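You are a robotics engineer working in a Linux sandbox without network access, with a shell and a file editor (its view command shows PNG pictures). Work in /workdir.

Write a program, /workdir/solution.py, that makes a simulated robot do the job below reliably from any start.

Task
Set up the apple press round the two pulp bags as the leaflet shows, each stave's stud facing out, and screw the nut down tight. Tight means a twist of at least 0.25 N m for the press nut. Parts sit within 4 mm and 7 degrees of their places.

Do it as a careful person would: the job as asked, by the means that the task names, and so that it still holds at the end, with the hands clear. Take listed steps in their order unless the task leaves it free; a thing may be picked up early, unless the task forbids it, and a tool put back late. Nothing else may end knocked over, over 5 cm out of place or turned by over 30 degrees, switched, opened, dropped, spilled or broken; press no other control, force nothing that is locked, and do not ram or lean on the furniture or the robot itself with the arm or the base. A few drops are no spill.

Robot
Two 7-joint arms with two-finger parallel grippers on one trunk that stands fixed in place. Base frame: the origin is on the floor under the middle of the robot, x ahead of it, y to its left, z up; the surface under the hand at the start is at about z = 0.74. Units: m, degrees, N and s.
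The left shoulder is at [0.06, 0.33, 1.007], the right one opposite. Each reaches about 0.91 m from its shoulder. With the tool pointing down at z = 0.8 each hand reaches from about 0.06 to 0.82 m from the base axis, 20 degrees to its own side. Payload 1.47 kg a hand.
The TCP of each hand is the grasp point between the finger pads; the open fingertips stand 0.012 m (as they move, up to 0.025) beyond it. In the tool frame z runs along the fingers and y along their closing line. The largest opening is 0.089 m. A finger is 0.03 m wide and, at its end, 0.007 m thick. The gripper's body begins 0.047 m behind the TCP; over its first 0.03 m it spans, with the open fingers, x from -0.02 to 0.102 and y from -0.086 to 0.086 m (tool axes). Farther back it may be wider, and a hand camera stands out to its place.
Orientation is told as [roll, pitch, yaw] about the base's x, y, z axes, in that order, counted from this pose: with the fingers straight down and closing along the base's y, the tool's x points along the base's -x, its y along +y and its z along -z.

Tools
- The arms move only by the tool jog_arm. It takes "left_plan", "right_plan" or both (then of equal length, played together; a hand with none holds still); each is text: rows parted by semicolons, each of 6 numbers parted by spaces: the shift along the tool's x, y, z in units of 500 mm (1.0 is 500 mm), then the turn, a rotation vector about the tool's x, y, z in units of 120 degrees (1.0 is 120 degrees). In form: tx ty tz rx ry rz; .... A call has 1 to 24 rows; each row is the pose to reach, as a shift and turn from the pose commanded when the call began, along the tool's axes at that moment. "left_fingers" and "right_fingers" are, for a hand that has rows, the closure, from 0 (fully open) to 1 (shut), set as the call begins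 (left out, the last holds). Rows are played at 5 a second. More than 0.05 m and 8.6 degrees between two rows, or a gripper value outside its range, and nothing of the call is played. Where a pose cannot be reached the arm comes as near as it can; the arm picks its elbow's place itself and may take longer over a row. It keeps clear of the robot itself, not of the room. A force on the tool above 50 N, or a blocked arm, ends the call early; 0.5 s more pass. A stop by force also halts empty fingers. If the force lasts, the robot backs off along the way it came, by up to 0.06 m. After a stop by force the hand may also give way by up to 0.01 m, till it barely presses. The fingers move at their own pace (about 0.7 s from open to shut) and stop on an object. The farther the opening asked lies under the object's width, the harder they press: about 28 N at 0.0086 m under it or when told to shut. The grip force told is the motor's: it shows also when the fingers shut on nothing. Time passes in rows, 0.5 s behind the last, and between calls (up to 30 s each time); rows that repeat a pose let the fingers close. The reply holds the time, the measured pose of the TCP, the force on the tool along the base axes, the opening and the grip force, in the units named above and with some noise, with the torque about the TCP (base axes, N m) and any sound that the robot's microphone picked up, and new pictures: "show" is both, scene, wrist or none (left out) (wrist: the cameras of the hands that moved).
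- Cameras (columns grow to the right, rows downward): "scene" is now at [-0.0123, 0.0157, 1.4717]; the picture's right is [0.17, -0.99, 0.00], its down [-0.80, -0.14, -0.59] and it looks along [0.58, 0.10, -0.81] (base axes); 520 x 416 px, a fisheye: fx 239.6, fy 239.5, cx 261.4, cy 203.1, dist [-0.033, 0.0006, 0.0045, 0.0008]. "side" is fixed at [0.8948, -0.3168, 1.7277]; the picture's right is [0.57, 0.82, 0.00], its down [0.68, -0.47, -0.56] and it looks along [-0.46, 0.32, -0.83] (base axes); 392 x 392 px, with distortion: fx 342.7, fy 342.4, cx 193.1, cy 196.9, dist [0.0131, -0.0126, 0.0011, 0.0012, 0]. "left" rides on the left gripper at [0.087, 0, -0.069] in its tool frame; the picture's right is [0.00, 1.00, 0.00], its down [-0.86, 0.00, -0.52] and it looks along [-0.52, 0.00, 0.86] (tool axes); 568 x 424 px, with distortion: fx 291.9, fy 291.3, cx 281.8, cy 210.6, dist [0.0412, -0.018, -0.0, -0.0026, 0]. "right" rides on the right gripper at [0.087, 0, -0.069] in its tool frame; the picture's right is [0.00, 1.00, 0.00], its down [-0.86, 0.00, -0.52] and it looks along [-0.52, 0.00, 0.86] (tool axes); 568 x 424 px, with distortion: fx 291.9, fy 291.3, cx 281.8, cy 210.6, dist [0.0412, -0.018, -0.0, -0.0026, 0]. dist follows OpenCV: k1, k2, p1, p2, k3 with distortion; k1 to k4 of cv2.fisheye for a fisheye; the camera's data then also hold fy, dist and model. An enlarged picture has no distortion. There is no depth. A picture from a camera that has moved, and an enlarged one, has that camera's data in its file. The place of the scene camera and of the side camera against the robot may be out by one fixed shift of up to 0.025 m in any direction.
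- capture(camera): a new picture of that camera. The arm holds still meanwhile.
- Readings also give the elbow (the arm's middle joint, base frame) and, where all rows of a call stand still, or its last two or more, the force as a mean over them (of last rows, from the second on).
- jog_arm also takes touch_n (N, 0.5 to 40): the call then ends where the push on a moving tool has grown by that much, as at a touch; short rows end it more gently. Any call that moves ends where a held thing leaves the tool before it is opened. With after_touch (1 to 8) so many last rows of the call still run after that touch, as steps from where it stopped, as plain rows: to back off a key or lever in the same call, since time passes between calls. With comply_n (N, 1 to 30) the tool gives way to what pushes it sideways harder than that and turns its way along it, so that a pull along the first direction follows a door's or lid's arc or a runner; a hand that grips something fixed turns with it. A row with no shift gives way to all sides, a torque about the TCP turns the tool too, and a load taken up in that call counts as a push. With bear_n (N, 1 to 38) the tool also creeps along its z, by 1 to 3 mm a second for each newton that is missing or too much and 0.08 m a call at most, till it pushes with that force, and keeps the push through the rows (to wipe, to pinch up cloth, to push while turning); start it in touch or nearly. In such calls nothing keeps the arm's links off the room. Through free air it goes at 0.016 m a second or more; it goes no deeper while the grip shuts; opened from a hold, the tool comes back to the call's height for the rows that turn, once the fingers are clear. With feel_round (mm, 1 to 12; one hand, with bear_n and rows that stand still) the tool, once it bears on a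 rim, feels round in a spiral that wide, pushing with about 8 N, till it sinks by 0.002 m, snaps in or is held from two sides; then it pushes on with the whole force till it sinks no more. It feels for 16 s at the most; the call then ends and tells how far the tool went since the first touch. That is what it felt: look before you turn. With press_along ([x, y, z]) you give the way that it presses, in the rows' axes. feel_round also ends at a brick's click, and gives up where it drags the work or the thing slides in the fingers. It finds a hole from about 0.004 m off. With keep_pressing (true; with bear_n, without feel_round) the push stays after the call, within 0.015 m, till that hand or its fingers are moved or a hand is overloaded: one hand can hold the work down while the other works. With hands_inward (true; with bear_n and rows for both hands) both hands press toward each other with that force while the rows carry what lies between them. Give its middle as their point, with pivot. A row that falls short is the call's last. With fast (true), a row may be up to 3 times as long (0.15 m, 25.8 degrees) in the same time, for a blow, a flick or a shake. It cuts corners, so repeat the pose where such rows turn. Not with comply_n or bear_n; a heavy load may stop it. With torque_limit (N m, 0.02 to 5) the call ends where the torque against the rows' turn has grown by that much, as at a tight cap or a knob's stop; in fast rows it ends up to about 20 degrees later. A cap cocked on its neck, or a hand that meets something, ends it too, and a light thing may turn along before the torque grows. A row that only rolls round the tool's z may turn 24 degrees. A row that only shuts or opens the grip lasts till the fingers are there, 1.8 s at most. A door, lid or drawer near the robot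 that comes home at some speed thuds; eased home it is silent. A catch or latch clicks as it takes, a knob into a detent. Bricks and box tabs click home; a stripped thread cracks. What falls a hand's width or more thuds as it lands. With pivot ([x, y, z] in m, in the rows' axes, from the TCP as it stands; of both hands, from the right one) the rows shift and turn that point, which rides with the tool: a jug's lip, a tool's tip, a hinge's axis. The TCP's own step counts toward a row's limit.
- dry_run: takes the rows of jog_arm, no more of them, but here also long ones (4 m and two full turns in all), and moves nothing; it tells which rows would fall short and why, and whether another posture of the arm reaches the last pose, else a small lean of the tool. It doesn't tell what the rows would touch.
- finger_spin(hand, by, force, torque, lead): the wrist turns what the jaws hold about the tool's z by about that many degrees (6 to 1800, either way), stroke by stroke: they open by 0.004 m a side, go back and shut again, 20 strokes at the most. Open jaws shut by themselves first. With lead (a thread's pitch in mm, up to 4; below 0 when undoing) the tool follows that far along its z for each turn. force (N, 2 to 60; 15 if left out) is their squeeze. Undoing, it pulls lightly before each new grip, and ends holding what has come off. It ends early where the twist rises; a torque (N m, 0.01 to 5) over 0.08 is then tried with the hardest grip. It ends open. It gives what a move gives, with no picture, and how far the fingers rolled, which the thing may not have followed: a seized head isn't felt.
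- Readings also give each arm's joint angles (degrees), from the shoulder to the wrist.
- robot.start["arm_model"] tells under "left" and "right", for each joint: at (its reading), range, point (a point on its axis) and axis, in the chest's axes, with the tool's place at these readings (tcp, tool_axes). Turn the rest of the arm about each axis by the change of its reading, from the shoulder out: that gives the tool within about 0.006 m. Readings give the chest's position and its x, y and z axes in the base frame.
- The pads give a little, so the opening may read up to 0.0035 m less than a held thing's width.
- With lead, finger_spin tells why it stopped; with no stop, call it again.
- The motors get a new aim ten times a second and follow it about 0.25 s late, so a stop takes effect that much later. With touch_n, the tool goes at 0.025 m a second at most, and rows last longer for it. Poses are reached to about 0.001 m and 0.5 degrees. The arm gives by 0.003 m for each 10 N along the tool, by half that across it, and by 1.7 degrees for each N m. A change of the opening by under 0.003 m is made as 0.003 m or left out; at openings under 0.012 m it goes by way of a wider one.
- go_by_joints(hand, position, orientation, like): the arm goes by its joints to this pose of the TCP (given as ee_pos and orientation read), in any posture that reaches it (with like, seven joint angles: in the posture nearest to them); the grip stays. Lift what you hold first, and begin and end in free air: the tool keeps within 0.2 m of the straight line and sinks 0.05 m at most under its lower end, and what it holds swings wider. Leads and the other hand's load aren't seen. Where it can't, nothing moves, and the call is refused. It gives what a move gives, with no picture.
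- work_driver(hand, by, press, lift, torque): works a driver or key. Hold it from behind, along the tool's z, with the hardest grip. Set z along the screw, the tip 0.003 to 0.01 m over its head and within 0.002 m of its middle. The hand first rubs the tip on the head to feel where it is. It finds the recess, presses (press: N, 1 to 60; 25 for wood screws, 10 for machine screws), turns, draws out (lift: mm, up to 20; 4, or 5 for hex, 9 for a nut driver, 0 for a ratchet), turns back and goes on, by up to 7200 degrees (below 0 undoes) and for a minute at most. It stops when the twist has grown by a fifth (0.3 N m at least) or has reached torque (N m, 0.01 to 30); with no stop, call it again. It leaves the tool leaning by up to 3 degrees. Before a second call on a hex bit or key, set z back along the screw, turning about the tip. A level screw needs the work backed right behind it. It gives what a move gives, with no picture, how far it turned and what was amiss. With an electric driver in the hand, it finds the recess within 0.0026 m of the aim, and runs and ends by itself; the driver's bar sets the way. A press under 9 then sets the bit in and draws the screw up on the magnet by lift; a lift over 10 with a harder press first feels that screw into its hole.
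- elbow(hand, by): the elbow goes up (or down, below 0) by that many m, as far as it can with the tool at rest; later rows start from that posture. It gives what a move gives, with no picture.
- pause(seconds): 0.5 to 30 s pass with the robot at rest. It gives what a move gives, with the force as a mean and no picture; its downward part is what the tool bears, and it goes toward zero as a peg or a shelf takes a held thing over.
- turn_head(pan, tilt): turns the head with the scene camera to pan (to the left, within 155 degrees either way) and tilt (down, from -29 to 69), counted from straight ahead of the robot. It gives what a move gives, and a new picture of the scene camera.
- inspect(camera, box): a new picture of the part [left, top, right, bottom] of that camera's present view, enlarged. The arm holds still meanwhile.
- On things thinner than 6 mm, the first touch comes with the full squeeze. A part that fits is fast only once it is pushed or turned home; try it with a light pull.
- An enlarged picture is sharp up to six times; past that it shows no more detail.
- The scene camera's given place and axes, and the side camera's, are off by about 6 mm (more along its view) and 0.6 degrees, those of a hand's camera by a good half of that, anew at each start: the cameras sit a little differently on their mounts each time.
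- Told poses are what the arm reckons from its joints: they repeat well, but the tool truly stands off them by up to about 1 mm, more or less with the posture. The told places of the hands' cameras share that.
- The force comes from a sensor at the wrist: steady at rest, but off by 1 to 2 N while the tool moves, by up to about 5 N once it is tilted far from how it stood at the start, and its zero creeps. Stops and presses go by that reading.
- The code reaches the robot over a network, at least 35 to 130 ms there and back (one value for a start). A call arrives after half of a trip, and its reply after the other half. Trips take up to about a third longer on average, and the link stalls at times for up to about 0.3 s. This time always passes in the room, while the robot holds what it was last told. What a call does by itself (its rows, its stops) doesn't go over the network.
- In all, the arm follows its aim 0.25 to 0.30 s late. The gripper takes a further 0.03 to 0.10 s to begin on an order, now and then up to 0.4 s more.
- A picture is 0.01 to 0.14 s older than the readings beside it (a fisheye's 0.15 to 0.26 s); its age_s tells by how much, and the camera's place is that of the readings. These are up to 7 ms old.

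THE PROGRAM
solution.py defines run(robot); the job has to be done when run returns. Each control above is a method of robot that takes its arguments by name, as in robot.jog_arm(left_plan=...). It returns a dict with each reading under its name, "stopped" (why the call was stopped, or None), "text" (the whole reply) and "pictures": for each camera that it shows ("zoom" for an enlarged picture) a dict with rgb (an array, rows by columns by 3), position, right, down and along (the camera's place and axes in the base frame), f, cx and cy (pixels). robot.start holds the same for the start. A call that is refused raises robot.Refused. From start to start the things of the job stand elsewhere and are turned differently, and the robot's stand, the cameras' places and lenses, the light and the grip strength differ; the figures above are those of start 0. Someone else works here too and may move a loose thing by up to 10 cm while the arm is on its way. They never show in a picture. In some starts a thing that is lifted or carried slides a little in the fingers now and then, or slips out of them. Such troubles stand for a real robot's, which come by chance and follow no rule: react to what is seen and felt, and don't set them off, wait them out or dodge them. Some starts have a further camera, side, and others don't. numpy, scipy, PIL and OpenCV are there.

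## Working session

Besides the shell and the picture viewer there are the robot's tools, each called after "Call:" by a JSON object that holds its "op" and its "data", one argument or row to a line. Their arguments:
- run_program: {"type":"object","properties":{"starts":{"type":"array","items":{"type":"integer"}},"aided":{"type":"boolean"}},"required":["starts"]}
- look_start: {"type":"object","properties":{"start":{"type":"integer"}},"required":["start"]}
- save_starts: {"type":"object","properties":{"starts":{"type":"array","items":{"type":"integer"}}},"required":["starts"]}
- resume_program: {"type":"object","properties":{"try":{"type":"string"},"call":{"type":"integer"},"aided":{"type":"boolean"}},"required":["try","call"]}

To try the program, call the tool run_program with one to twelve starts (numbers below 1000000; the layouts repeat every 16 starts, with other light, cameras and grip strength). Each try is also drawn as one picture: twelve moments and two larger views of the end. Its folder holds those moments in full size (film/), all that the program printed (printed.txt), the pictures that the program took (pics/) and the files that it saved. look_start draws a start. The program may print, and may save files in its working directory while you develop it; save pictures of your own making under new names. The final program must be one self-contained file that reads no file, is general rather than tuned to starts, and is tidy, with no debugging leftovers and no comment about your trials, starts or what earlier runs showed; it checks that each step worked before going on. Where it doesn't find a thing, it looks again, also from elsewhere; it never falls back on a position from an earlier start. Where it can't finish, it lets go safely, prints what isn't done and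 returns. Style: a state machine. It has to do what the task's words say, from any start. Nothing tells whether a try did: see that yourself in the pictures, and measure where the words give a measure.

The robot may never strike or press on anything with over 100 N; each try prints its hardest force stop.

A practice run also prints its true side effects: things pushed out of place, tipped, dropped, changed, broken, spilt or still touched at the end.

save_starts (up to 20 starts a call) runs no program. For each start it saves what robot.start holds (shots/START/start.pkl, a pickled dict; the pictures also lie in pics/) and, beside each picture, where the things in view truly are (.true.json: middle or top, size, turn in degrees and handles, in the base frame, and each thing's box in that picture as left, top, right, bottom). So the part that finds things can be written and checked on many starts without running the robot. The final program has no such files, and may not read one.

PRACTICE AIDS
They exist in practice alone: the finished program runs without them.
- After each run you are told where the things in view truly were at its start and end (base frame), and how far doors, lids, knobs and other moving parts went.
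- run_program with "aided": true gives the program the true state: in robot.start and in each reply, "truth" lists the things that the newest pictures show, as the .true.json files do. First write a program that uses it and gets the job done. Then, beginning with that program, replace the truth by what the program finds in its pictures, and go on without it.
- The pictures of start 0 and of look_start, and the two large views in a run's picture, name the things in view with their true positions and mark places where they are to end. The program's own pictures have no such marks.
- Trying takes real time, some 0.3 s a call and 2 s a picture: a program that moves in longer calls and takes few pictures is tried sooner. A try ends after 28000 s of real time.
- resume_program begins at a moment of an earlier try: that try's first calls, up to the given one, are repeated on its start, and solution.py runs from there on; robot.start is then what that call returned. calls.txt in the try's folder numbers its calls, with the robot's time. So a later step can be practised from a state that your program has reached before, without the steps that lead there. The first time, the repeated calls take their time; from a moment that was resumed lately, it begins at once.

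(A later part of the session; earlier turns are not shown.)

```bash
cd /workdir; cat src/e_kinds.py src/f_bench.py
```

```text
# ---------------------------------------------------------------- the kinds of things

class Grasp:
    """A way to hold a part, from where the fingertips' middle goes (millimetres, in the part's frame).

    The fingers may stop short of that by up to `short`; `cost` tells how much other grasps are preferred.
    As they shut, they turn the part by `roll` about its z axis.
    """

    def __init__(self, tip, closing, way, width, short, cost, roll):
        self.width, self.short, self.cost, self.roll = width * MM, short * MM, cost, turn(Z, roll)
        self.pose = self.roll @ frame(np.multiply(tip, MM), closing, way) @ shift(0, 0, -fingertip(self.width))


def grasps(tip, closing, way, width, lean=0, short=0, cost=0.0, roll=0):
    """A grasp that leans about its closing line, with the hand either way round."""
    way = turn(closing, lean)[:3, :3] @ way
    return [Grasp(tip, side * closing, way, width, short, cost + abs(lean) / 60, roll) for side in (1, -1)]


def stave_grasps():
    """By the faces at the top end, as a stave is set in; the same at the bottom end; and all other ways."""
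    setting, reverse = (
        joined(*[grasps((0, side * aside, end * (56 - depth)), X, -end * Z, 10, side * end * lean,
                        cost=abs(lean - 21) / 40)
                 for side in (1, -1) for lean, depth, aside in ((21, 18, 4), (28, 17, 6), (16, 16, 0), (36, 11, 6))])
        for end in (1, -1))
    for grasp in setting + reverse:
        seen_end_on = inverse(grasp.pose)[0, 3] < 0
        grasp.cost += 1.2 * seen_end_on
    flat = joined(*[grasps((face * (6.5 - abs(lean) / 5), 0, z), Y, face * X, 30, lean, 6, abs(z + 4) / 25)
                    for face in (1, -1) for z in (-4, 4, -12, 12, -22, 22, -34, 34, -46, 46)
                    for lean in (0, 14, -14, 28, -28) if abs(z) < 40 or face * lean * z <= 0])
    on_edge = joined(*[grasps((0, edge * 8, z), X, edge * Y, 10, lean, 6, 0.3)
                       for edge in (1, -1) for z in (-4, -22, -40) for lean in (0, 25, -25)])
    steep = joined(*[grasps((0, 0, z), Y, face * X, 30, lean, 0, 0.2 + abs(z + 8) / 25)
                     for face in (1, -1) for z in (-8, -24, -40, 30) for lean in (45, -45, 65, -65)])
    askew = joined(*[grasps((face * (4 - abs(lean) / 5), 0, z), Y, face * X, 30, lean, 3, 1 + abs(z + 4) / 25, roll)
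                     for face in (1, -1) for z in (-4, 14, -22, 36, -40) for lean in (0, 14, -14) for roll in (14, -14)])
    return setting, reverse, flat + on_edge + steep + askew


def bag_grasps():
    return joined(*[grasps((30, side * aside, 56), X, -Z, 38, -side * lean, cost=(aside - 24) / 10)
                    for side in (1, -1) for aside in (24, 26) for lean in (10, 22)])


def hoop_grasps():
    """By an ear, as near to the ring as can be: the hoop's weight all but turns it in the fingers."""
    return joined(*[grasps((0, side * out, 1.5 + abs(lean) / 4), X, -Z, 18, lean, 2, abs(lean) / 15)
                    for side in (1, -1) for lean, out in ((0, 89.3), (15, 91), (-15, 91))])


def plate_grasps():
    return joined(*[grasps((x, 0, z), Y, -Z, 68, lean, cost=cost) for x, z, lean, cost in (
        (19, 27, 12, 0), (19, 30, 0, 0.3), (16, 30, 12, 0.4), (17, 31, 24, 0.4), (17, 33, -12, 0.8))])


def bridge_grasps():
    return joined(*[grasps((0, y, 7 + abs(lean) / 5), X, -Z, 40, lean, 6, abs(y) / 30)
                    for y in (0, 20, -20, 36, -36) for lean in (0, 20, -20)])


def washer_grasps():
    return joined(*[grasps((0, 0, 1.3), turn(Z, a)[:3, 0], -Z, 36, short=2) for a in range(0, 180, 20)])


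def nut_grasps():
    return grasps((0, 0, 4), X, -Z, 30, short=6) + grasps((0, 0, 6), Y, -Z, 58, short=4, cost=1.0)


def turns(step, span=360):
    return [turn(Z, a) for a in range(0, span, step)]


class Kind:
    """What all parts of one kind have in common.

    `rests` are the ways they may lie, `sure` is the quality of a fit that leaves no doubt, and
    `lookalikes` are small changes of pose that a fit may have missed. `seats` lists their places on the
    press, each in all its turns. A part is lined up at `entry` from its seat, in its own frame, and then
    goes straight down, held by one of the `setting` grasps; on its way it is measured at the `halts`
    over the entry. `slack` is the room to leave at each open finger, and `stances` are the ways to put
    a part down. A part that stops less than `leeway` over its seat slips in by itself, and the fingers
    need no room for the last `drop` of the way. It is carried at `speed` at the most.
    """

    def __init__(self, name, shape, count, colour, rests, sure=0.6, lookalikes=(), seats=(), entry=(0, 0, 0),
                 setting=(), other=(), slack=(4.5, 3, 2), stances=(np.eye(4),), leeway=4, drop=0, halts=(0,),
                 speed=np.inf):
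        self.name, self.shape, self.count, self.colour, self.rests = name, shape, count, colour, rests
        self.sure, self.lookalikes, self.seats, self.entry = sure, lookalikes, seats, np.multiply(entry, MM)
        self.setting, self.grasps, self.slack = setting, [*setting, *other], np.multiply(slack, MM)
        self.stances, self.leeway, self.drop = stances, leeway * MM, drop * MM
        self.halts, self.speed = np.multiply(halts, MM), speed


def seats_at(height, *groups):
    return [[raised(T, height * MM) for T in group] for group in groups]


STAVE_RESTS = [Rest(BOARD, 180, 7.5, turn(Y, 90), height * MM) for height in (3, 16)] + [
    Rest(BOARD, 360, 7.5 if slope < 40 else 15, turn(Y, 90 - slope), 2 * MM) for slope in (10, 20, 32, 48, 70)] + [
    Rest(BOARD, 180, 15), Rest(BOARD, 180, 7.5, turn(X, 90))]
STAVE_ROLLS = [shift(x * MM, 0, 0) for x in (-9, 9)] + [turn(Z, a) for a in (-25, 25, 90)]
STAVE_TWINS = [np.eye(4), turn(X, 180), turn(Y, 180), turn(Z, 180)]
STAVE_TOPS, STAVE_BOTTOMS, STAVE_SIDES = stave_grasps()
HALVES = [turn(Z, 90)], [turn(Z, -90)]

BASES = Kind('press base', PRESS, 1, RED, (), lookalikes=turns(6, 36))
LEAFLETS = Kind('leaflet', LEAFLET, 1, WHITE, [Rest(LEAFLET, 90, 2, before=30 * MM)], 0.55,
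                [shift(x * MM, y * MM, 0) for x in (-10, 0, 10) for y in (-45, -30, -15, 0, 15, 30, 45)])
RACKS = Kind('rack', RACK, 2, PALE + 0.6 * WOOD, [Rest(RACK, 180, 4, above=20 * MM)],
             lookalikes=[shift(0, y * MM, 0) for y in (-48, -20, -10, 10, 20, 48)]
             + [shift(x * MM, 0, 0) for x in (-16, -8, 8, 16)])
TRAYS = Kind('tray', TRAY, 1, WHITE, [Rest(TRAY, 180, 6, above=6 * MM)], 0.58,
             [turn(Z, 90)] + [shift(*by * MM, 0) for by in circle(10, 6)])
BAGS = Kind('bag', BAG, 2, PALE + 0.8 * WOOD, [Rest(BAG, 360, 8, height=2 * MM, above=68 * MM)], 0.5,
            [shift(x * MM, 0, 0) @ T for x in (-8, 8) for T in turns(360)] + [shift(0.058, 0, 0) @ turn(Z, 180)],
            seats_at(36, *HALVES), (12, 0, 26), bag_grasps(), slack=(6, 4))
STAVES = Kind('stave', STAVE, 10, WOOD, STAVE_RESTS, 0.62,
              [shift(0, 0, z * MM) for z in (-18, -9, 9, 18)],
              seats_at(92, *[[turn(Z, a) @ shift(SOCKET_RADIUS, 0, 0)] for a in SOCKET_ANGLES]), (22, 0, 28),
              STAVE_TOPS, STAVE_BOTTOMS + STAVE_SIDES, stances=[turn(Y, a) for a in range(0, 360, 90)], leeway=11)
HOOPS = Kind('hoop', HOOP, 1, GREY, [Rest(HOOP, 180, 6)], 0.55, turns(10, 180), seats_at(123, turns(180)),
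             (0, 0, 45), hoop_grasps(), leeway=8, halts=(90, 0), speed=0.06)
PLATES = Kind('half plate', PLATE, 2, WOOD, [Rest(PLATE, 360, 10)], 0.6, [shift(0.06, 0, 0) @ turn(Z, 180)],
              seats_at(116, *HALVES), (14, 0, 42), plate_grasps())
BRIDGES = Kind('bridge', BRIDGE, 1, PALE + 0.5 * WOOD, [Rest(BRIDGE, 180, 7.5)], 0.6, (),
               seats_at(158, turns(180)), (0, 0, 62), bridge_grasps())
WASHERS = Kind('washer', WASHER, 1, WHITE, [Rest(WASHER, 1, 1)], 0.55, (), seats_at(182, turns(30)),
               (0, 0, 38), washer_grasps(), leeway=13, drop=6)
NUTS = Kind('nut', NUT, 1, RED, [Rest(NUT, 180, 12)], 0.55, turns(30, 180), seats_at(203, turns(30)),
            (0, 0, 17), nut_grasps())
KINDS = BASES, LEAFLETS, RACKS, BAGS, TRAYS, BRIDGES, HOOPS, WASHERS, NUTS, PLATES, STAVES

# The leaflet's steps: a kind of part, and the seats to fill with it.
STEPS = [(BAGS, (0, 1)), (STAVES, range(5)), (STAVES, range(5, 10)), (HOOPS, (0,)), (PLATES, (0, 1)),
         (BRIDGES, (0,)), (WASHERS, (0,)), (NUTS, (0,))]


# ---------------------------------------------------------------- what is known of the bench

MARGINS = 0.12, 0.04, -0.08
NUDGES = level(np.vstack([circle(9, 6), circle(16, 6, 30)]), 0) * MM
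BRASS = 0.38
STUD_PROBES = STUD + MM * np.vstack([level(circle(radius, 6), x)[:, [2, 0, 1]]
                                     for x in (-1.5, 0, 1.5, 2.5) for radius in (1, 2.4)])


class Setback(Exception):
    """A step did not work out."""


class Part:
    """A thing on the bench, in a hand or in its seat."""

    def __init__(self, kind, T):
        self.kind, self.shape, self.pose = kind, kind.shape, T
        self.seat, self.stud_seen = None, False

    @property
    def middle(self):
        return place(self.pose, self.shape.middle)

    @property
    def body(self):
        return self.shape, self.pose


def overlaps(shape, T, others):
    """Whether a good bit of the shape would lie inside other things."""
    core = place(T, shape.core)
    return sum((other.distance(place(inverse(U), core)) < 0).sum() for other, U in others) > 0.1 * len(core)


def sunk_in(solids, T, others):
    """How deep solids would lie in the bench or in other things."""
    return -gap(solids, T, others, min(0, place(T, solids.corners)[:, 2].min() - TABLE))


def stud_mark(T, views, blockers):
    """How much like brass the spot for a stave's stud looks; not a number if it is out of sight."""
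    marks = []
    for view in views:
        points = place(T, STUD_PROBES)
        points = points[view.shows(points, 3, [*blockers, (BOARD, T)])]
        if len(points) >= 12:
            red, yellow, _ = (tones(sample(view.smooth, view.project(points)[0][None])[0]) - view.camera.table_tone).T
            marks.append(np.percentile(yellow - 1.2 * red, 60))
    return np.median(marks) if marks else np.nan


def find_stud(stave, views, blockers, resting=True):
    """Turns a stave's pose so that its stud is where the views show it, or else where it is likeliest.

    A stave that rests on its stud has that end a little higher.
    """
    twins = np.array([stave.pose @ twin for twin in STAVE_TWINS])
    marks = np.array([stud_mark(T, views, blockers) for T in twins])
    odds = 4 * twins[:, 2, 2] - twins[:, 2, 0] if resting and not stave.stud_seen else np.array([3, 0, 1, 2])
    best = np.argmax(odds + 20 * (marks > BRASS) - 20 * (marks < BRASS))
    stave.stud_seen = (marks > BRASS).sum() == 1 or (stave.stud_seen and best == 0)
    stave.pose = twins[best]


def has_slid(before, fit, view):
    """Whether a stave that is seen edge-on shows its ends or its stud elsewhere than they were taken to be."""
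    foot = np.linalg.norm(place(fit.pose - before, -STAVE_HALF * Z))
    return foot > 3.5 * MM or fit.found[0] < 0.75 * fit.due[0] or stud_mark(fit.pose, [view], ()) < BRASS


class Bench:
    """The parts found so far."""

    def __init__(self):
        self.press = Part(BASES, on_table(0.5, 0, 0))
        self.parts, self.vacated = [self.press], []

    def of(self, kind):
        return [part for part in self.parts if part.kind is kind]

    def loose(self, kind):
        return [part for part in self.of(kind) if part.seat is None]

    def seated(self, kind):
        return [part for part in self.of(kind) if part.seat is not None]

    def is_on_press(self, point):
        return np.linalg.norm((point - self.press.pose[:3, 3])[:2]) < 0.1 and point[2] > TABLE + PRESS_FLOOR

    def strays(self):
        """The parts that are on the press but not in a seat."""
        return [part for part in self.parts if part.seat is None and part.kind.grasps and self.is_on_press(part.middle)]

    def missing(self, kind):
        return kind.count - len(self.of(kind))

    def bodies(self, *spare):
        return [part.body for part in self.parts if part not in spare]

    def neighbours(self, parts):
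        """The loose parts of other kinds that lie near any of these."""
        return [other for other in self.parts if other.seat is None and other.kind.grasps and other not in parts
                and gap(*other.body, [part.body for part in parts], 0.04) < 0.04]

    def move_press(self, T):
        """Takes a new pose for the press, and for all that sits on it."""
        change, self.press.pose = T @ inverse(self.press.pose), T
        for part in self.parts:
            if part.seat is not None:
                part.pose = change @ part.pose

    def fit(self, kind, guesses, views, *spare):
        """The best fit of a resting part from any of the guesses, tried against its lookalikes.

        Height and tilt are fitted only where they are open, and from more than one view.
        """
        middle = place(guesses[0], kind.shape.middle)
        views = best_views(views, middle, 6) or views
        free = len(views) > 1 and (kind is STAVES or bool(kind.grasps) and self.is_on_press(middle))
        allowed = spread(8, 6, 6, 6, 10, 12) if free else spread(6, 6, 1, 0.3, 0.3, 8)
        lookalikes, blockers = [*kind.lookalikes, *(STAVE_ROLLS if free and kind is STAVES else ())], self.bodies(*spare)
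        racks = [rack.body for rack in self.of(RACKS) if kind.grasps]

        def best(poses):
            fits = [Fit(kind.shape, T, views, allowed, (6, 4, 2.5, 1.5), blockers, own=free) for T in poses]
            for fit in fits:
                fit.cover = coverage(kind.shape, fit.pose, kind.colour, views, blockers, racks)
                if kind.grasps and fit.quality > 0.5 * kind.sure:
                    fit.cover *= np.clip(2 - sunk_in(kind.rests[0].shape, fit.pose, blockers) / (3.5 * MM), 0, 1)
            return favouring(fits[0], fits[1:], 0.05 * (len(views) == 1))
        fit, merit = best(guesses), 0
        while lookalikes and fit.quality > 0.5 * kind.sure and fit.merit > merit + 0.05:
            fit, merit = best([fit.pose] + [fit.pose @ change for change in lookalikes]), fit.merit
        if kind is STAVES:
            fit.pose = raised(fit.pose, sunk_in(BOARD, fit.pose, ()))
        return fit

    def fit_on_spindle(self, nut, views):
        """The best fit of the nut at any height and turn on the spindle's thread."""
        fit = max((Fit(NUT, raised(self.press.pose, height * MM) @ T, views, spread(2, 2, 3, 1, 1, 10), blockers=self.bodies(nut))
                   for height in (190, 196, 202) for T in turns(20, 180)), key=lambda fit: fit.quality)
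        fit.cover = coverage(NUT, fit.pose, RED, views, self.bodies(nut))
        return fit

    def search(self, kind, guesses, views, effort):
        """Adds what the views show of the missing parts of a kind. More effort tries more, and asks less."""
        fits = []
        for poses in guesses:
            taken = [(kind.shape, fit.pose) for fit in fits if fit.convinces(kind.sure + MARGINS[0])]
            if len(taken) < self.missing(kind) + 1 and not overlaps(kind.shape, poses[0], taken):
                nudged = [shift(by) @ poses[0] for by in NUDGES[:6 * effort]]
                fits.append(self.fit(kind, poses[:4 + 4 * effort] + nudged, views))
        for fit in sorted(fits, key=lambda fit: -fit.merit):
            good = fit.convinces(kind.sure + MARGINS[effort])
            if good and self.missing(kind) and not overlaps(kind.shape, fit.pose, self.bodies()):
                self.parts.append(Part(kind, fit.pose))
                if kind is STAVES:
                    find_stud(self.parts[-1], views, self.bodies(self.parts[-1]))

    def find_press(self, views):
        """Looks for the press base where it was, then all over; its sockets leave ten turns, its spout tells which."""
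        before = self.press.pose
        fit = self.fit(BASES, [before], views, self.press)
        if not fit.convinces(BASES.sure):
            space = Space(views, (0.25, -0.45), (0.85, 0.45), RED, ())
            bowl, round_it = np.vstack([circle(radius, 48) for radius in (80, 95)]), circle(110, 64)
            likeness = space.likeness(level(bowl, 45) * MM, level(round_it, 50) * MM)
            spot = space.low[:2] + CELL * np.array(np.unravel_index(likeness.argmax(), likeness.shape))
            self.move_press(on_table(*spot, heading(before)))
            guesses = [on_table(*spot + by * MM, yaw) for by in (0, *circle(8, 6)) for yaw in (-12, 0, 12)]
            fit = self.fit(BASES, guesses, views, self.press)
        if not fit.convinces(0.45):
            self.move_press(before)
            raise Setback('the press base is not in sight')
        self.move_press(max((fit.pose @ T for T in turns(36)), key=lambda T: coverage(SPOUT, T, RED, views, ())))

    def press_as_shown(self, view, hands=()):
        """The press's pose as a near view shows it; None if that shows it to have been moved."""
        fit = press_fit(self.press.pose, view, self.bodies(self.press) + list(hands))
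        if fit.quality > BASES.sure:
            return fit.pose
        return self.press.pose if fit.count < 60 else None

    def is_seated(self, part, views):
        """Whether the views show a part near enough to its seat. The thin hoop has to fit closely."""
        fit = Fit(part.shape, part.pose, views, spread(3, 3, 3, 3, 3, 5), blockers=self.bodies(part))
        return (fit.quality > part.kind.sure + (0.05 if part.kind is HOOPS else -0.1) and apart(fit.pose, part.pose)[1] < 5.5
                and np.linalg.norm(place(fit.pose, part.shape.middle) - part.middle) < 3.5 * MM)

    def lean(self, stave, views):
        """How far the top of a seated stave stands out beyond its place; None if the views show it to be gone."""
        foot = shift(0, 0, -STAVE_HALF)
        fits = [Fit(STAVE, stave.pose @ foot @ turn(Y, angle) @ inverse(foot), views, spread(1, 1, 0.5, 0.5, 1, 1),
                    (2.5, 1.5, 1), self.bodies(stave)) for angle in (0, -3, -5, 3, 5)]
        fit = favouring(fits[0], fits[1:], 0.08)
        if fit.count > 40 and coverage(STAVE, fit.pose, WOOD, views, self.bodies(stave)) < 0.4:
            return None
        return place(inverse(stave.pose) @ fit.pose, STAVE_HALF * Z)[0]

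    def refit(self, part, views, margin):
        """Measures a resting part again; tells whether it is still about where it was."""
        fit = self.fit(part.kind, [part.pose], views, part) if part.seat is None else self.fit_on_spindle(part, views)
        if not fit.convinces(part.kind.sure + margin):
            return False
        part.pose = fit.pose
        if part.kind is STAVES:
            find_stud(part, views, self.bodies(part))
        return True

    def survey(self, views, low, high):
        """Measures the loose things that the views show again, and searches an area for those that are missing.

        Things that don't fit beyond doubt are searched for anew. What is only in the way is never forgotten.
        """
        def is_shown(part):
            outline = place(part.pose, part.shape.points[::5])
            return sum(view.shows(outline, 20, self.bodies(part)).mean() > 0.5 for view in views) >= 2
        doubtful = [part for part in self.parts if part.seat is None and part.kind is not BASES
                    and is_shown(part) and not self.refit(part, views, MARGINS[0])]
        self.parts = [part for part in self.parts if part not in doubtful]
        for effort, kind in itertools.product(range(len(MARGINS)), KINDS):
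            if self.missing(kind):
                likely = Space(views, low, high, kind.colour, self.parts).guesses(kind.rests)
                guesses = [[part.pose] for part in doubtful if part.kind is kind]
                guesses += itertools.islice(likely, 2 * self.missing(kind) + 2 + 4 * effort)
                self.search(kind, guesses, views, effort)
        for part in doubtful:
            if not part.kind.grasps and self.missing(part.kind) and not overlaps(*part.body, self.bodies()):
                self.parts.append(part)

    def spans(self, spots):
        """Which spots lie among the things that stand on the bench, and so on its top."""
        hull = ConvexHull([part.middle[:2] for part in self.parts] + self.vacated).equations
        return (spots @ hull[:, :2].T + hull[:, 2]).max(-1) < 0
```

```bash
cd /workdir; cat src/h_plans.py; cat dev/lg.sh dev/sb.sh; cat dev/pics.py | head -30
```

```text
# ---------------------------------------------------------------- planning

# Each plan names the arm and the part, and the pose and posture in which the tool is to act.
Pick = collections.namedtuple('Pick', 'arm part tool posture way opening grasp')
Drag = collections.namedtuple('Drag', 'arm part tool posture way opening by')
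Placing = collections.namedtuple('Placing', 'arm part tool posture opening seat place')
HandOver = collections.namedtuple('HandOver', 'arm part tool posture grasp taker_posture')

PASSING_SLACK, STAND_OFF = 7 * MM, 0.06
STROKE = [turn(Z, a) for a in range(0, 181, 20)]


def cheapest(options, work_out, enough=4):
    """The best cost and plan from options that each begin with what they cost at the least.

    `work_out` takes the rest of an option and gives what it adds to that cost with the plan, or None.
    """
    best = np.inf, None
    for cost, *option in sorted(options, key=lambda option: option[0]):
        if cost >= best[0] or not enough:
            break
        if found := work_out(*option):
            best, enough = min(best, (cost + found[0], found[1]), key=lambda pair: pair[0]), enough - 1
    return best


@contextlib.contextmanager
def supposing(part, T):
    """Takes a part to be elsewhere for a while."""
    before, part.pose = part.pose, T
    try:
        yield
    finally:
        part.pose = before


def points_down(tool, within):
    return -tool[2, 2] > np.cos(np.radians(within))


def finger_room(part, grasp, things):
    """The tool's pose and the opening with the most room for a grasp, and the cost of what they lack."""
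    def room(short, slack):
        tool = backed(part.pose @ grasp.pose, short)
        if place(tool, fingers(whole_mm(grasp.width)).corners)[:, 2].min() < TABLE + 0.8 * MM:
            return 0
        return min(Mover(grasp.width + 2 * by, things).room(tool, 4 * MM, 0) for by in (slack, 0))

    def work_out(short, slack):
        if (found := room(short, slack)) >= MM:
            return 0.25 * (4 - found / MM), (backed(part.pose @ grasp.pose, short), grasp.width + 2 * slack)
        return None
    slacks = part.kind.slack
    if room(grasp.short, slacks[-1]) < MM:
        return np.inf, None
    return cheapest([((0.08 * short + 0.2 * (slacks[0] - slack)) / MM, short, slack)
                     for short in np.unique(np.linspace(0, grasp.short, 4)) for slack in slacks], work_out)


def can_pass(tool, width, grasp):
    """Whether a hand can come to a grasp while the other holds the part at `tool`, and that one can then leave."""
    hands = [(raised(tool, 2), width + 2 * PASSING_SLACK), (raised(grasp.pose, 2), grasp.width + 2 * PASSING_SLACK)]
    return all(Mover(opening, [(gripper(whole_mm(other_opening)), U)]).room(backed(T, by), 0.007) >= 0.007
               for by in np.linspace(0, STAND_OFF, 4) for (T, opening), (U, other_opening) in (hands, hands[::-1]))


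class Planner:
    """Finds ways to take, pass and put down parts. Each method gives a cost and a plan, or infinity and None."""

    def __init__(self, bench, arms):
        self.bench, self.arms, self.failed = bench, arms, []

    def reaches(self, arm, tools):
        """For each pose of the tool a posture and its cost, which is higher where much the same has failed."""
        postures, costs = arm.chain.postures(tools, arm.joints)
        for T in self.failed:
            differences = abs(np.reshape(tools, (-1, 4, 4)) - T)
            costs += 1.5 * ((differences[:, :3, 3].max(1) < 0.012) & (differences[:, :3, :3].max((1, 2)) < 0.2))
        return zip(postures, costs)

    def approach(self, arm, part, grasp, posture):
        """Works out a pick by one grasp: the way in for the open hand, and a way out with the part."""
        things = self.bench.bodies(part)
        cost, found = finger_room(part, grasp, things)
        if not found or not arm.links_are_free(posture):
            return None
        tool, opening = found
        if part.seat is not None and arm.trace([tool @ turned for turned in STROKE], posture) is None:
            return None
        way_in = arm.way_out(Mover(opening, things + [part.body]), tool, posture)
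        load = [] if part.seat is not None else [(part.shape, inverse(tool) @ part.pose)]
        way_out = way_in and arm.way_out(Mover(grasp.width, things, load), tool, posture)
        if not way_out:
            return None
        cost += 0.2 * (len(way_in[0]) > 2) + 0.8 * (len(way_out[0]) > 2)
        return cost, Pick(arm, part, tool, way_in[1], way_in[0][::-1], opening, grasp)

    def pick(self, parts, seats):
        """Taking one of the parts for one of the seats, or with no seats to lay it aside."""
        @functools.cache
        def seating_cost(arm, grasp):
            only = parts[0] if len(parts) == 1 else None
            return self.seating(arm, parts[0].kind, inverse(grasp.pose), grasp.width, seats, only)[0]

        def onward_cost(arm, part, grasp):
            if grasp in part.kind.setting and seating_cost(arm, grasp) < np.inf:
                return seating_cost(arm, grasp)
            if part.kind is STAVES:
                for taking in STAVE_TOPS:
                    if can_pass(grasp.pose, grasp.width, taking) and seating_cost(arm.other, taking) < np.inf:
                        return 1.2
                if any(can_pass(grasp.pose, grasp.width, taking) for taking in STAVE_BOTTOMS):
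                    return 3
            return 8

        def work_out(arm, part, grasp, posture):
            found = self.approach(arm, part, grasp, posture)
            return found and (found[0] + (onward_cost(arm, part, grasp) if seats else 0), found[1])
        ways = [(part, grasp) for part in parts for grasp in part.kind.grasps if points_down(part.pose @ grasp.pose, 60)]
        tools, options = [part.pose @ grasp.pose for part, grasp in ways], []
        for arm in self.arms if ways else ():
            for (part, grasp), tool, (posture, cost) in zip(ways, tools, self.reaches(arm, tools)):
                cost += grasp.cost + 1 + tool[2, 2] - 8 * (part.middle[2] - TABLE) - 0.3 * arm.other.is_home
                options.append((cost, arm, part, grasp, posture))
        return cheapest(options, work_out, 8)

    def seating(self, arm, kind, hold, width, seats, part):
        """Putting a part that an arm holds so into one of the seats."""
        things = self.bench.bodies(part)

        def work_out(seat, T, tool, posture):
            slacks = [(min(Mover(width + 2 * by, things).room(tool, 3 * MM) for by in (slack, 0)), slack)
                      for slack in (5 * MM, 4 * MM, 3 * MM)]
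            room, slack = max(slacks, key=lambda pair: pair[0] + 0.4 * pair[1])
            path = [tool @ turned for turned in (STROKE if kind is NUTS else STROKE[:1])]
            if room < MM or not arm.links_are_free(posture) or arm.trace(path, posture) is None:
                return None
            over = tool @ hold @ shift(kind.entry) @ inverse(hold)
            way_in = arm.way_out(Mover(width, things, [(kind.shape, hold)]), over, posture)
            if not way_in or not arm.way_out(Mover(width + 2 * slack, things + [(kind.shape, tool @ hold)]), tool, posture):
                return None
            return 0.3 * (3 - room / MM), Placing(arm, part, tool, posture, width + 2 * slack, seat, T)
        strays = [stray.body for stray in self.bench.strays() if stray is not part]
        places = [(seat, T, raised(self.bench.press.pose @ T @ inverse(hold), kind.drop))
                  for seat in seats for T in kind.seats[seat] if gap(kind.shape, self.bench.press.pose @ T, strays, MM) > 0]
        places = [(seat, T, tool) for seat, T, tool in places if points_down(tool, 45)]
        found = self.reaches(arm, [tool for _, _, tool in places]) if places else ()
        return cheapest([(cost + 0.25 * seats.index(seat), seat, T, tool, posture)
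                         for (seat, T, tool), (posture, cost) in zip(places, found)], work_out, 3)

    def meeting_spots(self, arm):
        """Poses in the air beside the press for a part that has its top turned towards an arm."""
        middle = self.bench.press.pose[:3, 3]
        return [shift(middle + [-0.1, y, 0.21]) @ turn(Z, arm.sign * towards) @ turn(Y, lean) @ roll
                for y in (0.19, -0.19) for towards in (60, 90, 120) for lean in (0, 25, 50, 75) for roll in turns(30)]

    def hand_over(self, giver, seats):
        """Passing a stave so that the other hand has it by its top end or, failing that, by its bottom end."""
        part, taker, held_at = giver.held, giver.other, inverse(giver.hold)
        things = self.bench.bodies(part)
        tops = [(grasp.cost + self.seating(taker, STAVES, inverse(grasp.pose), grasp.width, seats, part)[0], grasp)
                for grasp in STAVE_TOPS if can_pass(held_at, giver.width, grasp)]
        takings = sorted([pair for pair in tops if pair[0] < np.inf], key=lambda pair: pair[0])[:6]
        end = np.eye(4) if takings else turn(X, 180)
        takings = takings or [(grasp.cost, grasp) for grasp in STAVE_BOTTOMS if can_pass(held_at, giver.width, grasp)][:8]
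        if not takings:
            return np.inf, None
        spots = [T @ end for T in self.meeting_spots(taker)] + [part.pose]
        gives = [(cost - 0.6 * giver.is_at(T @ held_at), T, posture)
                 for T, (posture, cost) in zip(spots, self.reaches(giver, [T @ held_at for T in spots]))]
        pairs = list(itertools.product(sorted(gives, key=lambda give: give[0])[:90], takings))
        takes = self.reaches(taker, [T @ grasp.pose for (_, T, _), (_, grasp) in pairs])

        def work_out(T, posture, grasp, taker_posture):
            for arm, tool, joints in ((giver, T @ held_at, posture), (taker, T @ grasp.pose, taker_posture)):
                if not all(Mover(0.05, things, [(STAVE, inverse(tool) @ T)]).is_free(backed(tool, by))
                           for by in (0, STAND_OFF)) or arm.trace([backed(tool, STAND_OFF)], joints) is None:
                    return None
            if giver.links_are_free(posture, taker_posture) and taker.links_are_free(taker_posture, posture):
                return 0, HandOver(giver, part, T @ held_at, posture, grasp, taker_posture)
            return None
        return cheapest([(give + taking + take, T, posture, grasp, taker_posture)
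                         for ((give, T, posture), (taking, grasp)), (taker_posture, take) in zip(pairs, takes)], work_out)

    def free_spots(self, part):
        """The roomiest spots on the bench among the things, each some way from the others."""
        spots = np.mgrid[-0.3:0.3:0.02, -0.6:0.6:0.02].reshape(2, -1).T + self.bench.press.pose[:2, 3]
        spots = spots[self.bench.spans(spots)]
        rooms = np.min([solids.distance(place(inverse(T), level(spots, TABLE + height)))
                        for solids, T in self.bench.bodies(part) for height in (0.005, 0.04)], 0)
        chosen = []
        for spot in spots[np.argsort(-rooms)]:
            if len(chosen) < 16 and all(np.linalg.norm(spot - other) > 0.05 for other in chosen):
                chosen.append(spot)
        return chosen

    def clearing(self, arm, seats):
        """Putting what an arm holds on a free spot from where it can go on to one of the seats.

        What can't be laid flat is put down as it hangs in the fingers.
        """
        part = arm.held
        things = self.bench.bodies(part)

        def work_out(T, tool, posture):
            opening = arm.width + 2 * part.kind.slack[0]
            room = Mover(opening, things, [(part.shape, arm.hold)]).room(tool, 0.03, 0)
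            if room < 0.006 or Mover(opening, ()).room(tool, 0, TABLE - 0.01) < 0 or not arm.links_are_free(posture):
                return None
            with supposing(part, T):
                onward = min(self.pick([part], seats)[0], 12) if seats else 0
            return 60 * (0.03 - room) + onward, Placing(arm, part, tool, posture, opening, None, T)

        def best(stances):
            places = [on_table(*spot, yaw) @ Rest(part.shape, 1, 1, stance).pose
                      for spot in self.free_spots(part) for stance in stances for yaw in range(0, 360, 30)]
            places = [T for T in places if points_down(T @ inverse(arm.hold), 55)]
            tools = [T @ inverse(arm.hold) for T in places]
            found = self.reaches(arm, tools) if tools else ()
            return cheapest([(cost + 1 + tool[2, 2], T, tool, posture)
                             for T, tool, (posture, cost) in zip(places, tools, found)], work_out, 8)
        flat = best(part.kind.stances)
        return flat if flat[1] else best([pose((DOWN @ arm.hold)[:3, :3])])

    def drag(self, parts, seats):
        """Drawing one of the parts, with shut fingers on its top, to where it can be taken."""
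        def work_out(arm, part, tool, posture):
            things = self.bench.bodies(part)
            way_in = Mover(0, things).room(tool, 4 * MM, 0) >= 4 * MM and arm.way_out(Mover(0, things), tool, posture)
            if not way_in or not arm.links_are_free(posture):
                return None
            mover = Mover(0, things, [(part.shape, inverse(tool) @ part.pose)])

            def leads_on(by):
                if mover.is_clear([*finely([tool, shift(by) @ tool]), tool], 3 * MM, 0, 0):
                    with supposing(part, shift(by) @ part.pose):
                        cost = self.pick([part], seats)[0]
                    return cost < np.inf and (cost, Drag(arm, part, tool, way_in[1], way_in[0][::-1], 0, by))
                return None
            ways = [way * length for way in level(circle(1, 16, heading(tool)), 0) for length in (0.02, 0.035, 0.05)]
            best = cheapest([(10 * np.linalg.norm(by) - 40 * mover.room(shift(by) @ tool, 0.025, 0), by)
                             for by in ways if self.bench.spans((part.middle + by)[:2]) or by[:2] @ (
                                 self.bench.press.pose[:2, 3] - part.middle[:2]) > 0], leads_on, 2)
            return best[1] and best
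        tops = [(part, grasp, next(T for T in (raised(part.pose @ grasp.pose, h) for h in np.arange(0, 0.2, 0.002))
                                   if Mover(0, [part.body]).room(T, MM, 0) >= MM))
                for part in parts for grasp in part.kind.grasps
                if points_down(part.pose @ grasp.pose, 18) and np.ptp(place(part.pose, part.shape.corners)[:, 2]) < 0.045]
        return cheapest([(cost + grasp.cost, arm, part, tool, posture) for arm in (self.arms if tops else ())
                         for (part, grasp, tool), (posture, cost) in zip(tops, self.reaches(arm, [T for *_, T in tops]))],
                        work_out, 2)
#!/bin/bash
# lg.sh RUN [from to]: compact log
d=$(ls -d /workdir/runs/$1* 2>/dev/null | head -1); [ -d "$1" ] && d=$1
awk -v a=${2:-0} -v b=${3:-99999} '/^\[[0-9]+ /{n=substr($1,2)+0} n>=a&&n<=b' $d/log.txt | grep -v "force on the tool changed by as much\|stop [0-9]* touch\|\] CARRY\|\] CHOOSE\|\] PICK\|\] VERIFY\|\] RECOVER" | sed 's/np.float64//g; s/  */ /g; s/\[ /[/g; s/ c 0.0 n/ n/; s/ cpu=/,/; s/ opening / o/' | cut -c1-${W:-170}
#!/bin/bash
# sb.sh RUN [before after]: log round each setback
W=${W:-150} /workdir/dev/lg.sh $1 | grep -B${2:-4} -A${3:-2} SETBACK | head -n ${N:-40}
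"""pics.py RUN n n-n... [cols=3] [k=scale]: montage of a run's pictures (by call number) into tmp/a.png"""
import sys,glob; sys.path.insert(0,'/workdir/dev')
from tools import *
d=glob.glob(f'/workdir/runs/{sys.argv[1]}*')[0]; cols=3; ims=[]; k=1; fs=pic_files(d)
for a in sys.argv[2:]:
    if a.startswith('cols='): cols=int(a[5:]); continue
    if a.startswith('k='): k=float(a[2:]); continue
    lo,hi=(list(map(int,a.split('-')))*2)[:2]
    for n,f in fs.items():
        if lo<=n<=hi:
            im=load(f)['rgb']; im=cv2.resize(im,None,fx=k,fy=k,interpolation=cv2.INTER_AREA) if k!=1 else im
            cv2.putText(im,str(n),(5,20),0,.6,(0,255,255),2); ims.append(im)
save('a',grid(ims,min(cols,len(ims))))
```

```bash
cd /workdir; W=170 sh dev/lg.sh 037_start225 280 336 | head -70
```

```text
 seated stave True q 0.806 n 108.0 [0.6 1.5 0.9 -0.2 0.1 0.3]
[285 t=587,156] LOOK Pick r stave at [403 35 747] tip [-25 -6 3] z [-0.16 0.26 -0.95] o0.039 way 2
 stud False flip 0 [nan nan 0.12 0.17]
 refit stave True q 0.884 c 0.996 n 102.0 [-0.4 -0.2 -0.1 0.1 -0.1 0. ]
 ease [0. 0.3 0.1 0.1 -0.1 0.5] [0.5 0.7 -0.3]
 grip 31.3 [0.5 0.7 -0.2] [0.3 0.6 0.1]
[292 t=617,161] HAND_OVER HandOver r stave at [403 36 867] tip [448 -292 972] z [-0.49 -0.02 -0.87]
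 load stave q 0.796 n 75.0 [5.9 -4.1 -1.6 2.2 0.6 10.8]
 stud False flip 180 [nan 0.19 0.06 0.22]
[297 t=630,179] HAND_OVER HandOver r stave at [438 -289 945] tip [441 -312 971] z [-0.11 0.82 -0.56]
 load stave setback q 0.588 n 87.0 [2.5 -1.2 -3.5 3.8 -0.7 18.3]
 SETBACK the stave cannot be made out in the right hand
[304 t=661,197] HAND_OVER HandOver r stave at [435 -291 952] tip [426 -315 966] z [0.34 0.88 -0.34]
 load stave q 0.614 n 76.0 [-2. 1. -1.8 2.8 -0.1 0.1]
 stud False flip 180 [nan 0.28 0.01 -0.01]
[310 t=686,206] HAND_OVER HandOver r stave at [435 -291 950] tip [410 70 956] z [0.7 0.62 -0.34]
 load stave setback q 0.441 n 81.0 [3.2 -0.8 0.5 2.4 0. 10.1]
 SETBACK the stave cannot be made out in the right hand
[317 t=708,217] HAND_OVER HandOver r stave at [434 89 951] tip [411 71 963] z [0.64 0.57 -0.52]
 load stave setback q 0.432 n 81.0 [3.2 0.3 1. 3.6 -0.1 10.9]
 SETBACK the stave cannot be made out in the right hand
[322 t=725,226] HAND_OVER HandOver r stave at [434 89 951] tip [425 72 977] z [0.18 0.44 -0.88]
 load stave setback q 0.485 n 113.0 [-9.4 -0. -5.2 0.1 0.2 -0.6]
 SETBACK the stave cannot be made out in the right hand
[327 t=744,235] HAND_OVER HandOver r stave at [435 89 953] tip [432 71 977] z [-0.07 0.52 -0.85]
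 load stave setback q 0.492 n 108.0 [1.8 -0.3 -0.6 -1. 0.3 -6.6]
 SETBACK the stave cannot be made out in the right hand
[332 t=761,235] SET_DOWN 
 feel True [-8.5 8.2 -35. 0. -0.1 0.2] [-0.1 1.1 0.3 -0.18 0. 0.06]
```

```bash
cd /workdir; python3 dev/pics.py 037_start225 285-332 cols=4 k=0.6; ls runs/037_start225/ runs/037_start225/pics | head -12; cat dev/snap.py
```

```text
runs/037_start225/:
calls.txt
film
film.png
log.txt
pics
printed.txt
solution.py
trace.pkl

runs/037_start225/pics:
000_left.json
"""helpers to look into a snapshot: job=snap('tmp/mock/16',66,'seat')"""
import sys,os; sys.path.insert(0,'/workdir/dev')
exec(compile(open('/workdir/dev/lib.py').read(),'/workdir/dev/lib.py','exec'))
exec(compile(open('/workdir/dev/dev_run.py').read(),'/workdir/dev/dev_run.py','exec'))
def note(*a): print(*[round(float(x),3) if isinstance(x,(float,np.floating)) else x for x in a])
def folder(d): return d if os.path.isdir(d) else glob.glob(f'/workdir/runs/{d}*')[0]
def trace(d): return pickle.load(open(folder(d)+'/trace.pkl','rb'))
def snap(d,n,name=None):
    sn=[x for x in trace(d)['snaps'] if x[0]==n and name in (None,x[1])][0]
    return thaw(sn[2],None)
from tools import pic_files
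@functools.cache
def _tr(d): return trace(d)
def readings(d,n):
    R=_tr(d)['replies']
    while 'left_opening' not in R[n][2]: n-=1
    return R[n][2]
def view(d,n,job):
    kw=_tr(d)['replies'][n][1]; r=readings(d,n); arm=job.arms[kw['camera']=='right']
    return View(load(pic_files(folder(d))[n]),arm.camera,tool_of(r,arm.side),r[arm.side+'_opening'])
def over(v,items,k=2,r=1.,blockers=()):
    im=cv2.resize(v.rgb,None,fx=k,fy=k,interpolation=cv2.INTER_CUBIC)
    for i,(sh,T) in enumerate(items): draw(im,v,sh,T,[(0,255,255),(0,255,0),(255,0,255)][i%3],k,blockers,r)
    return im
```

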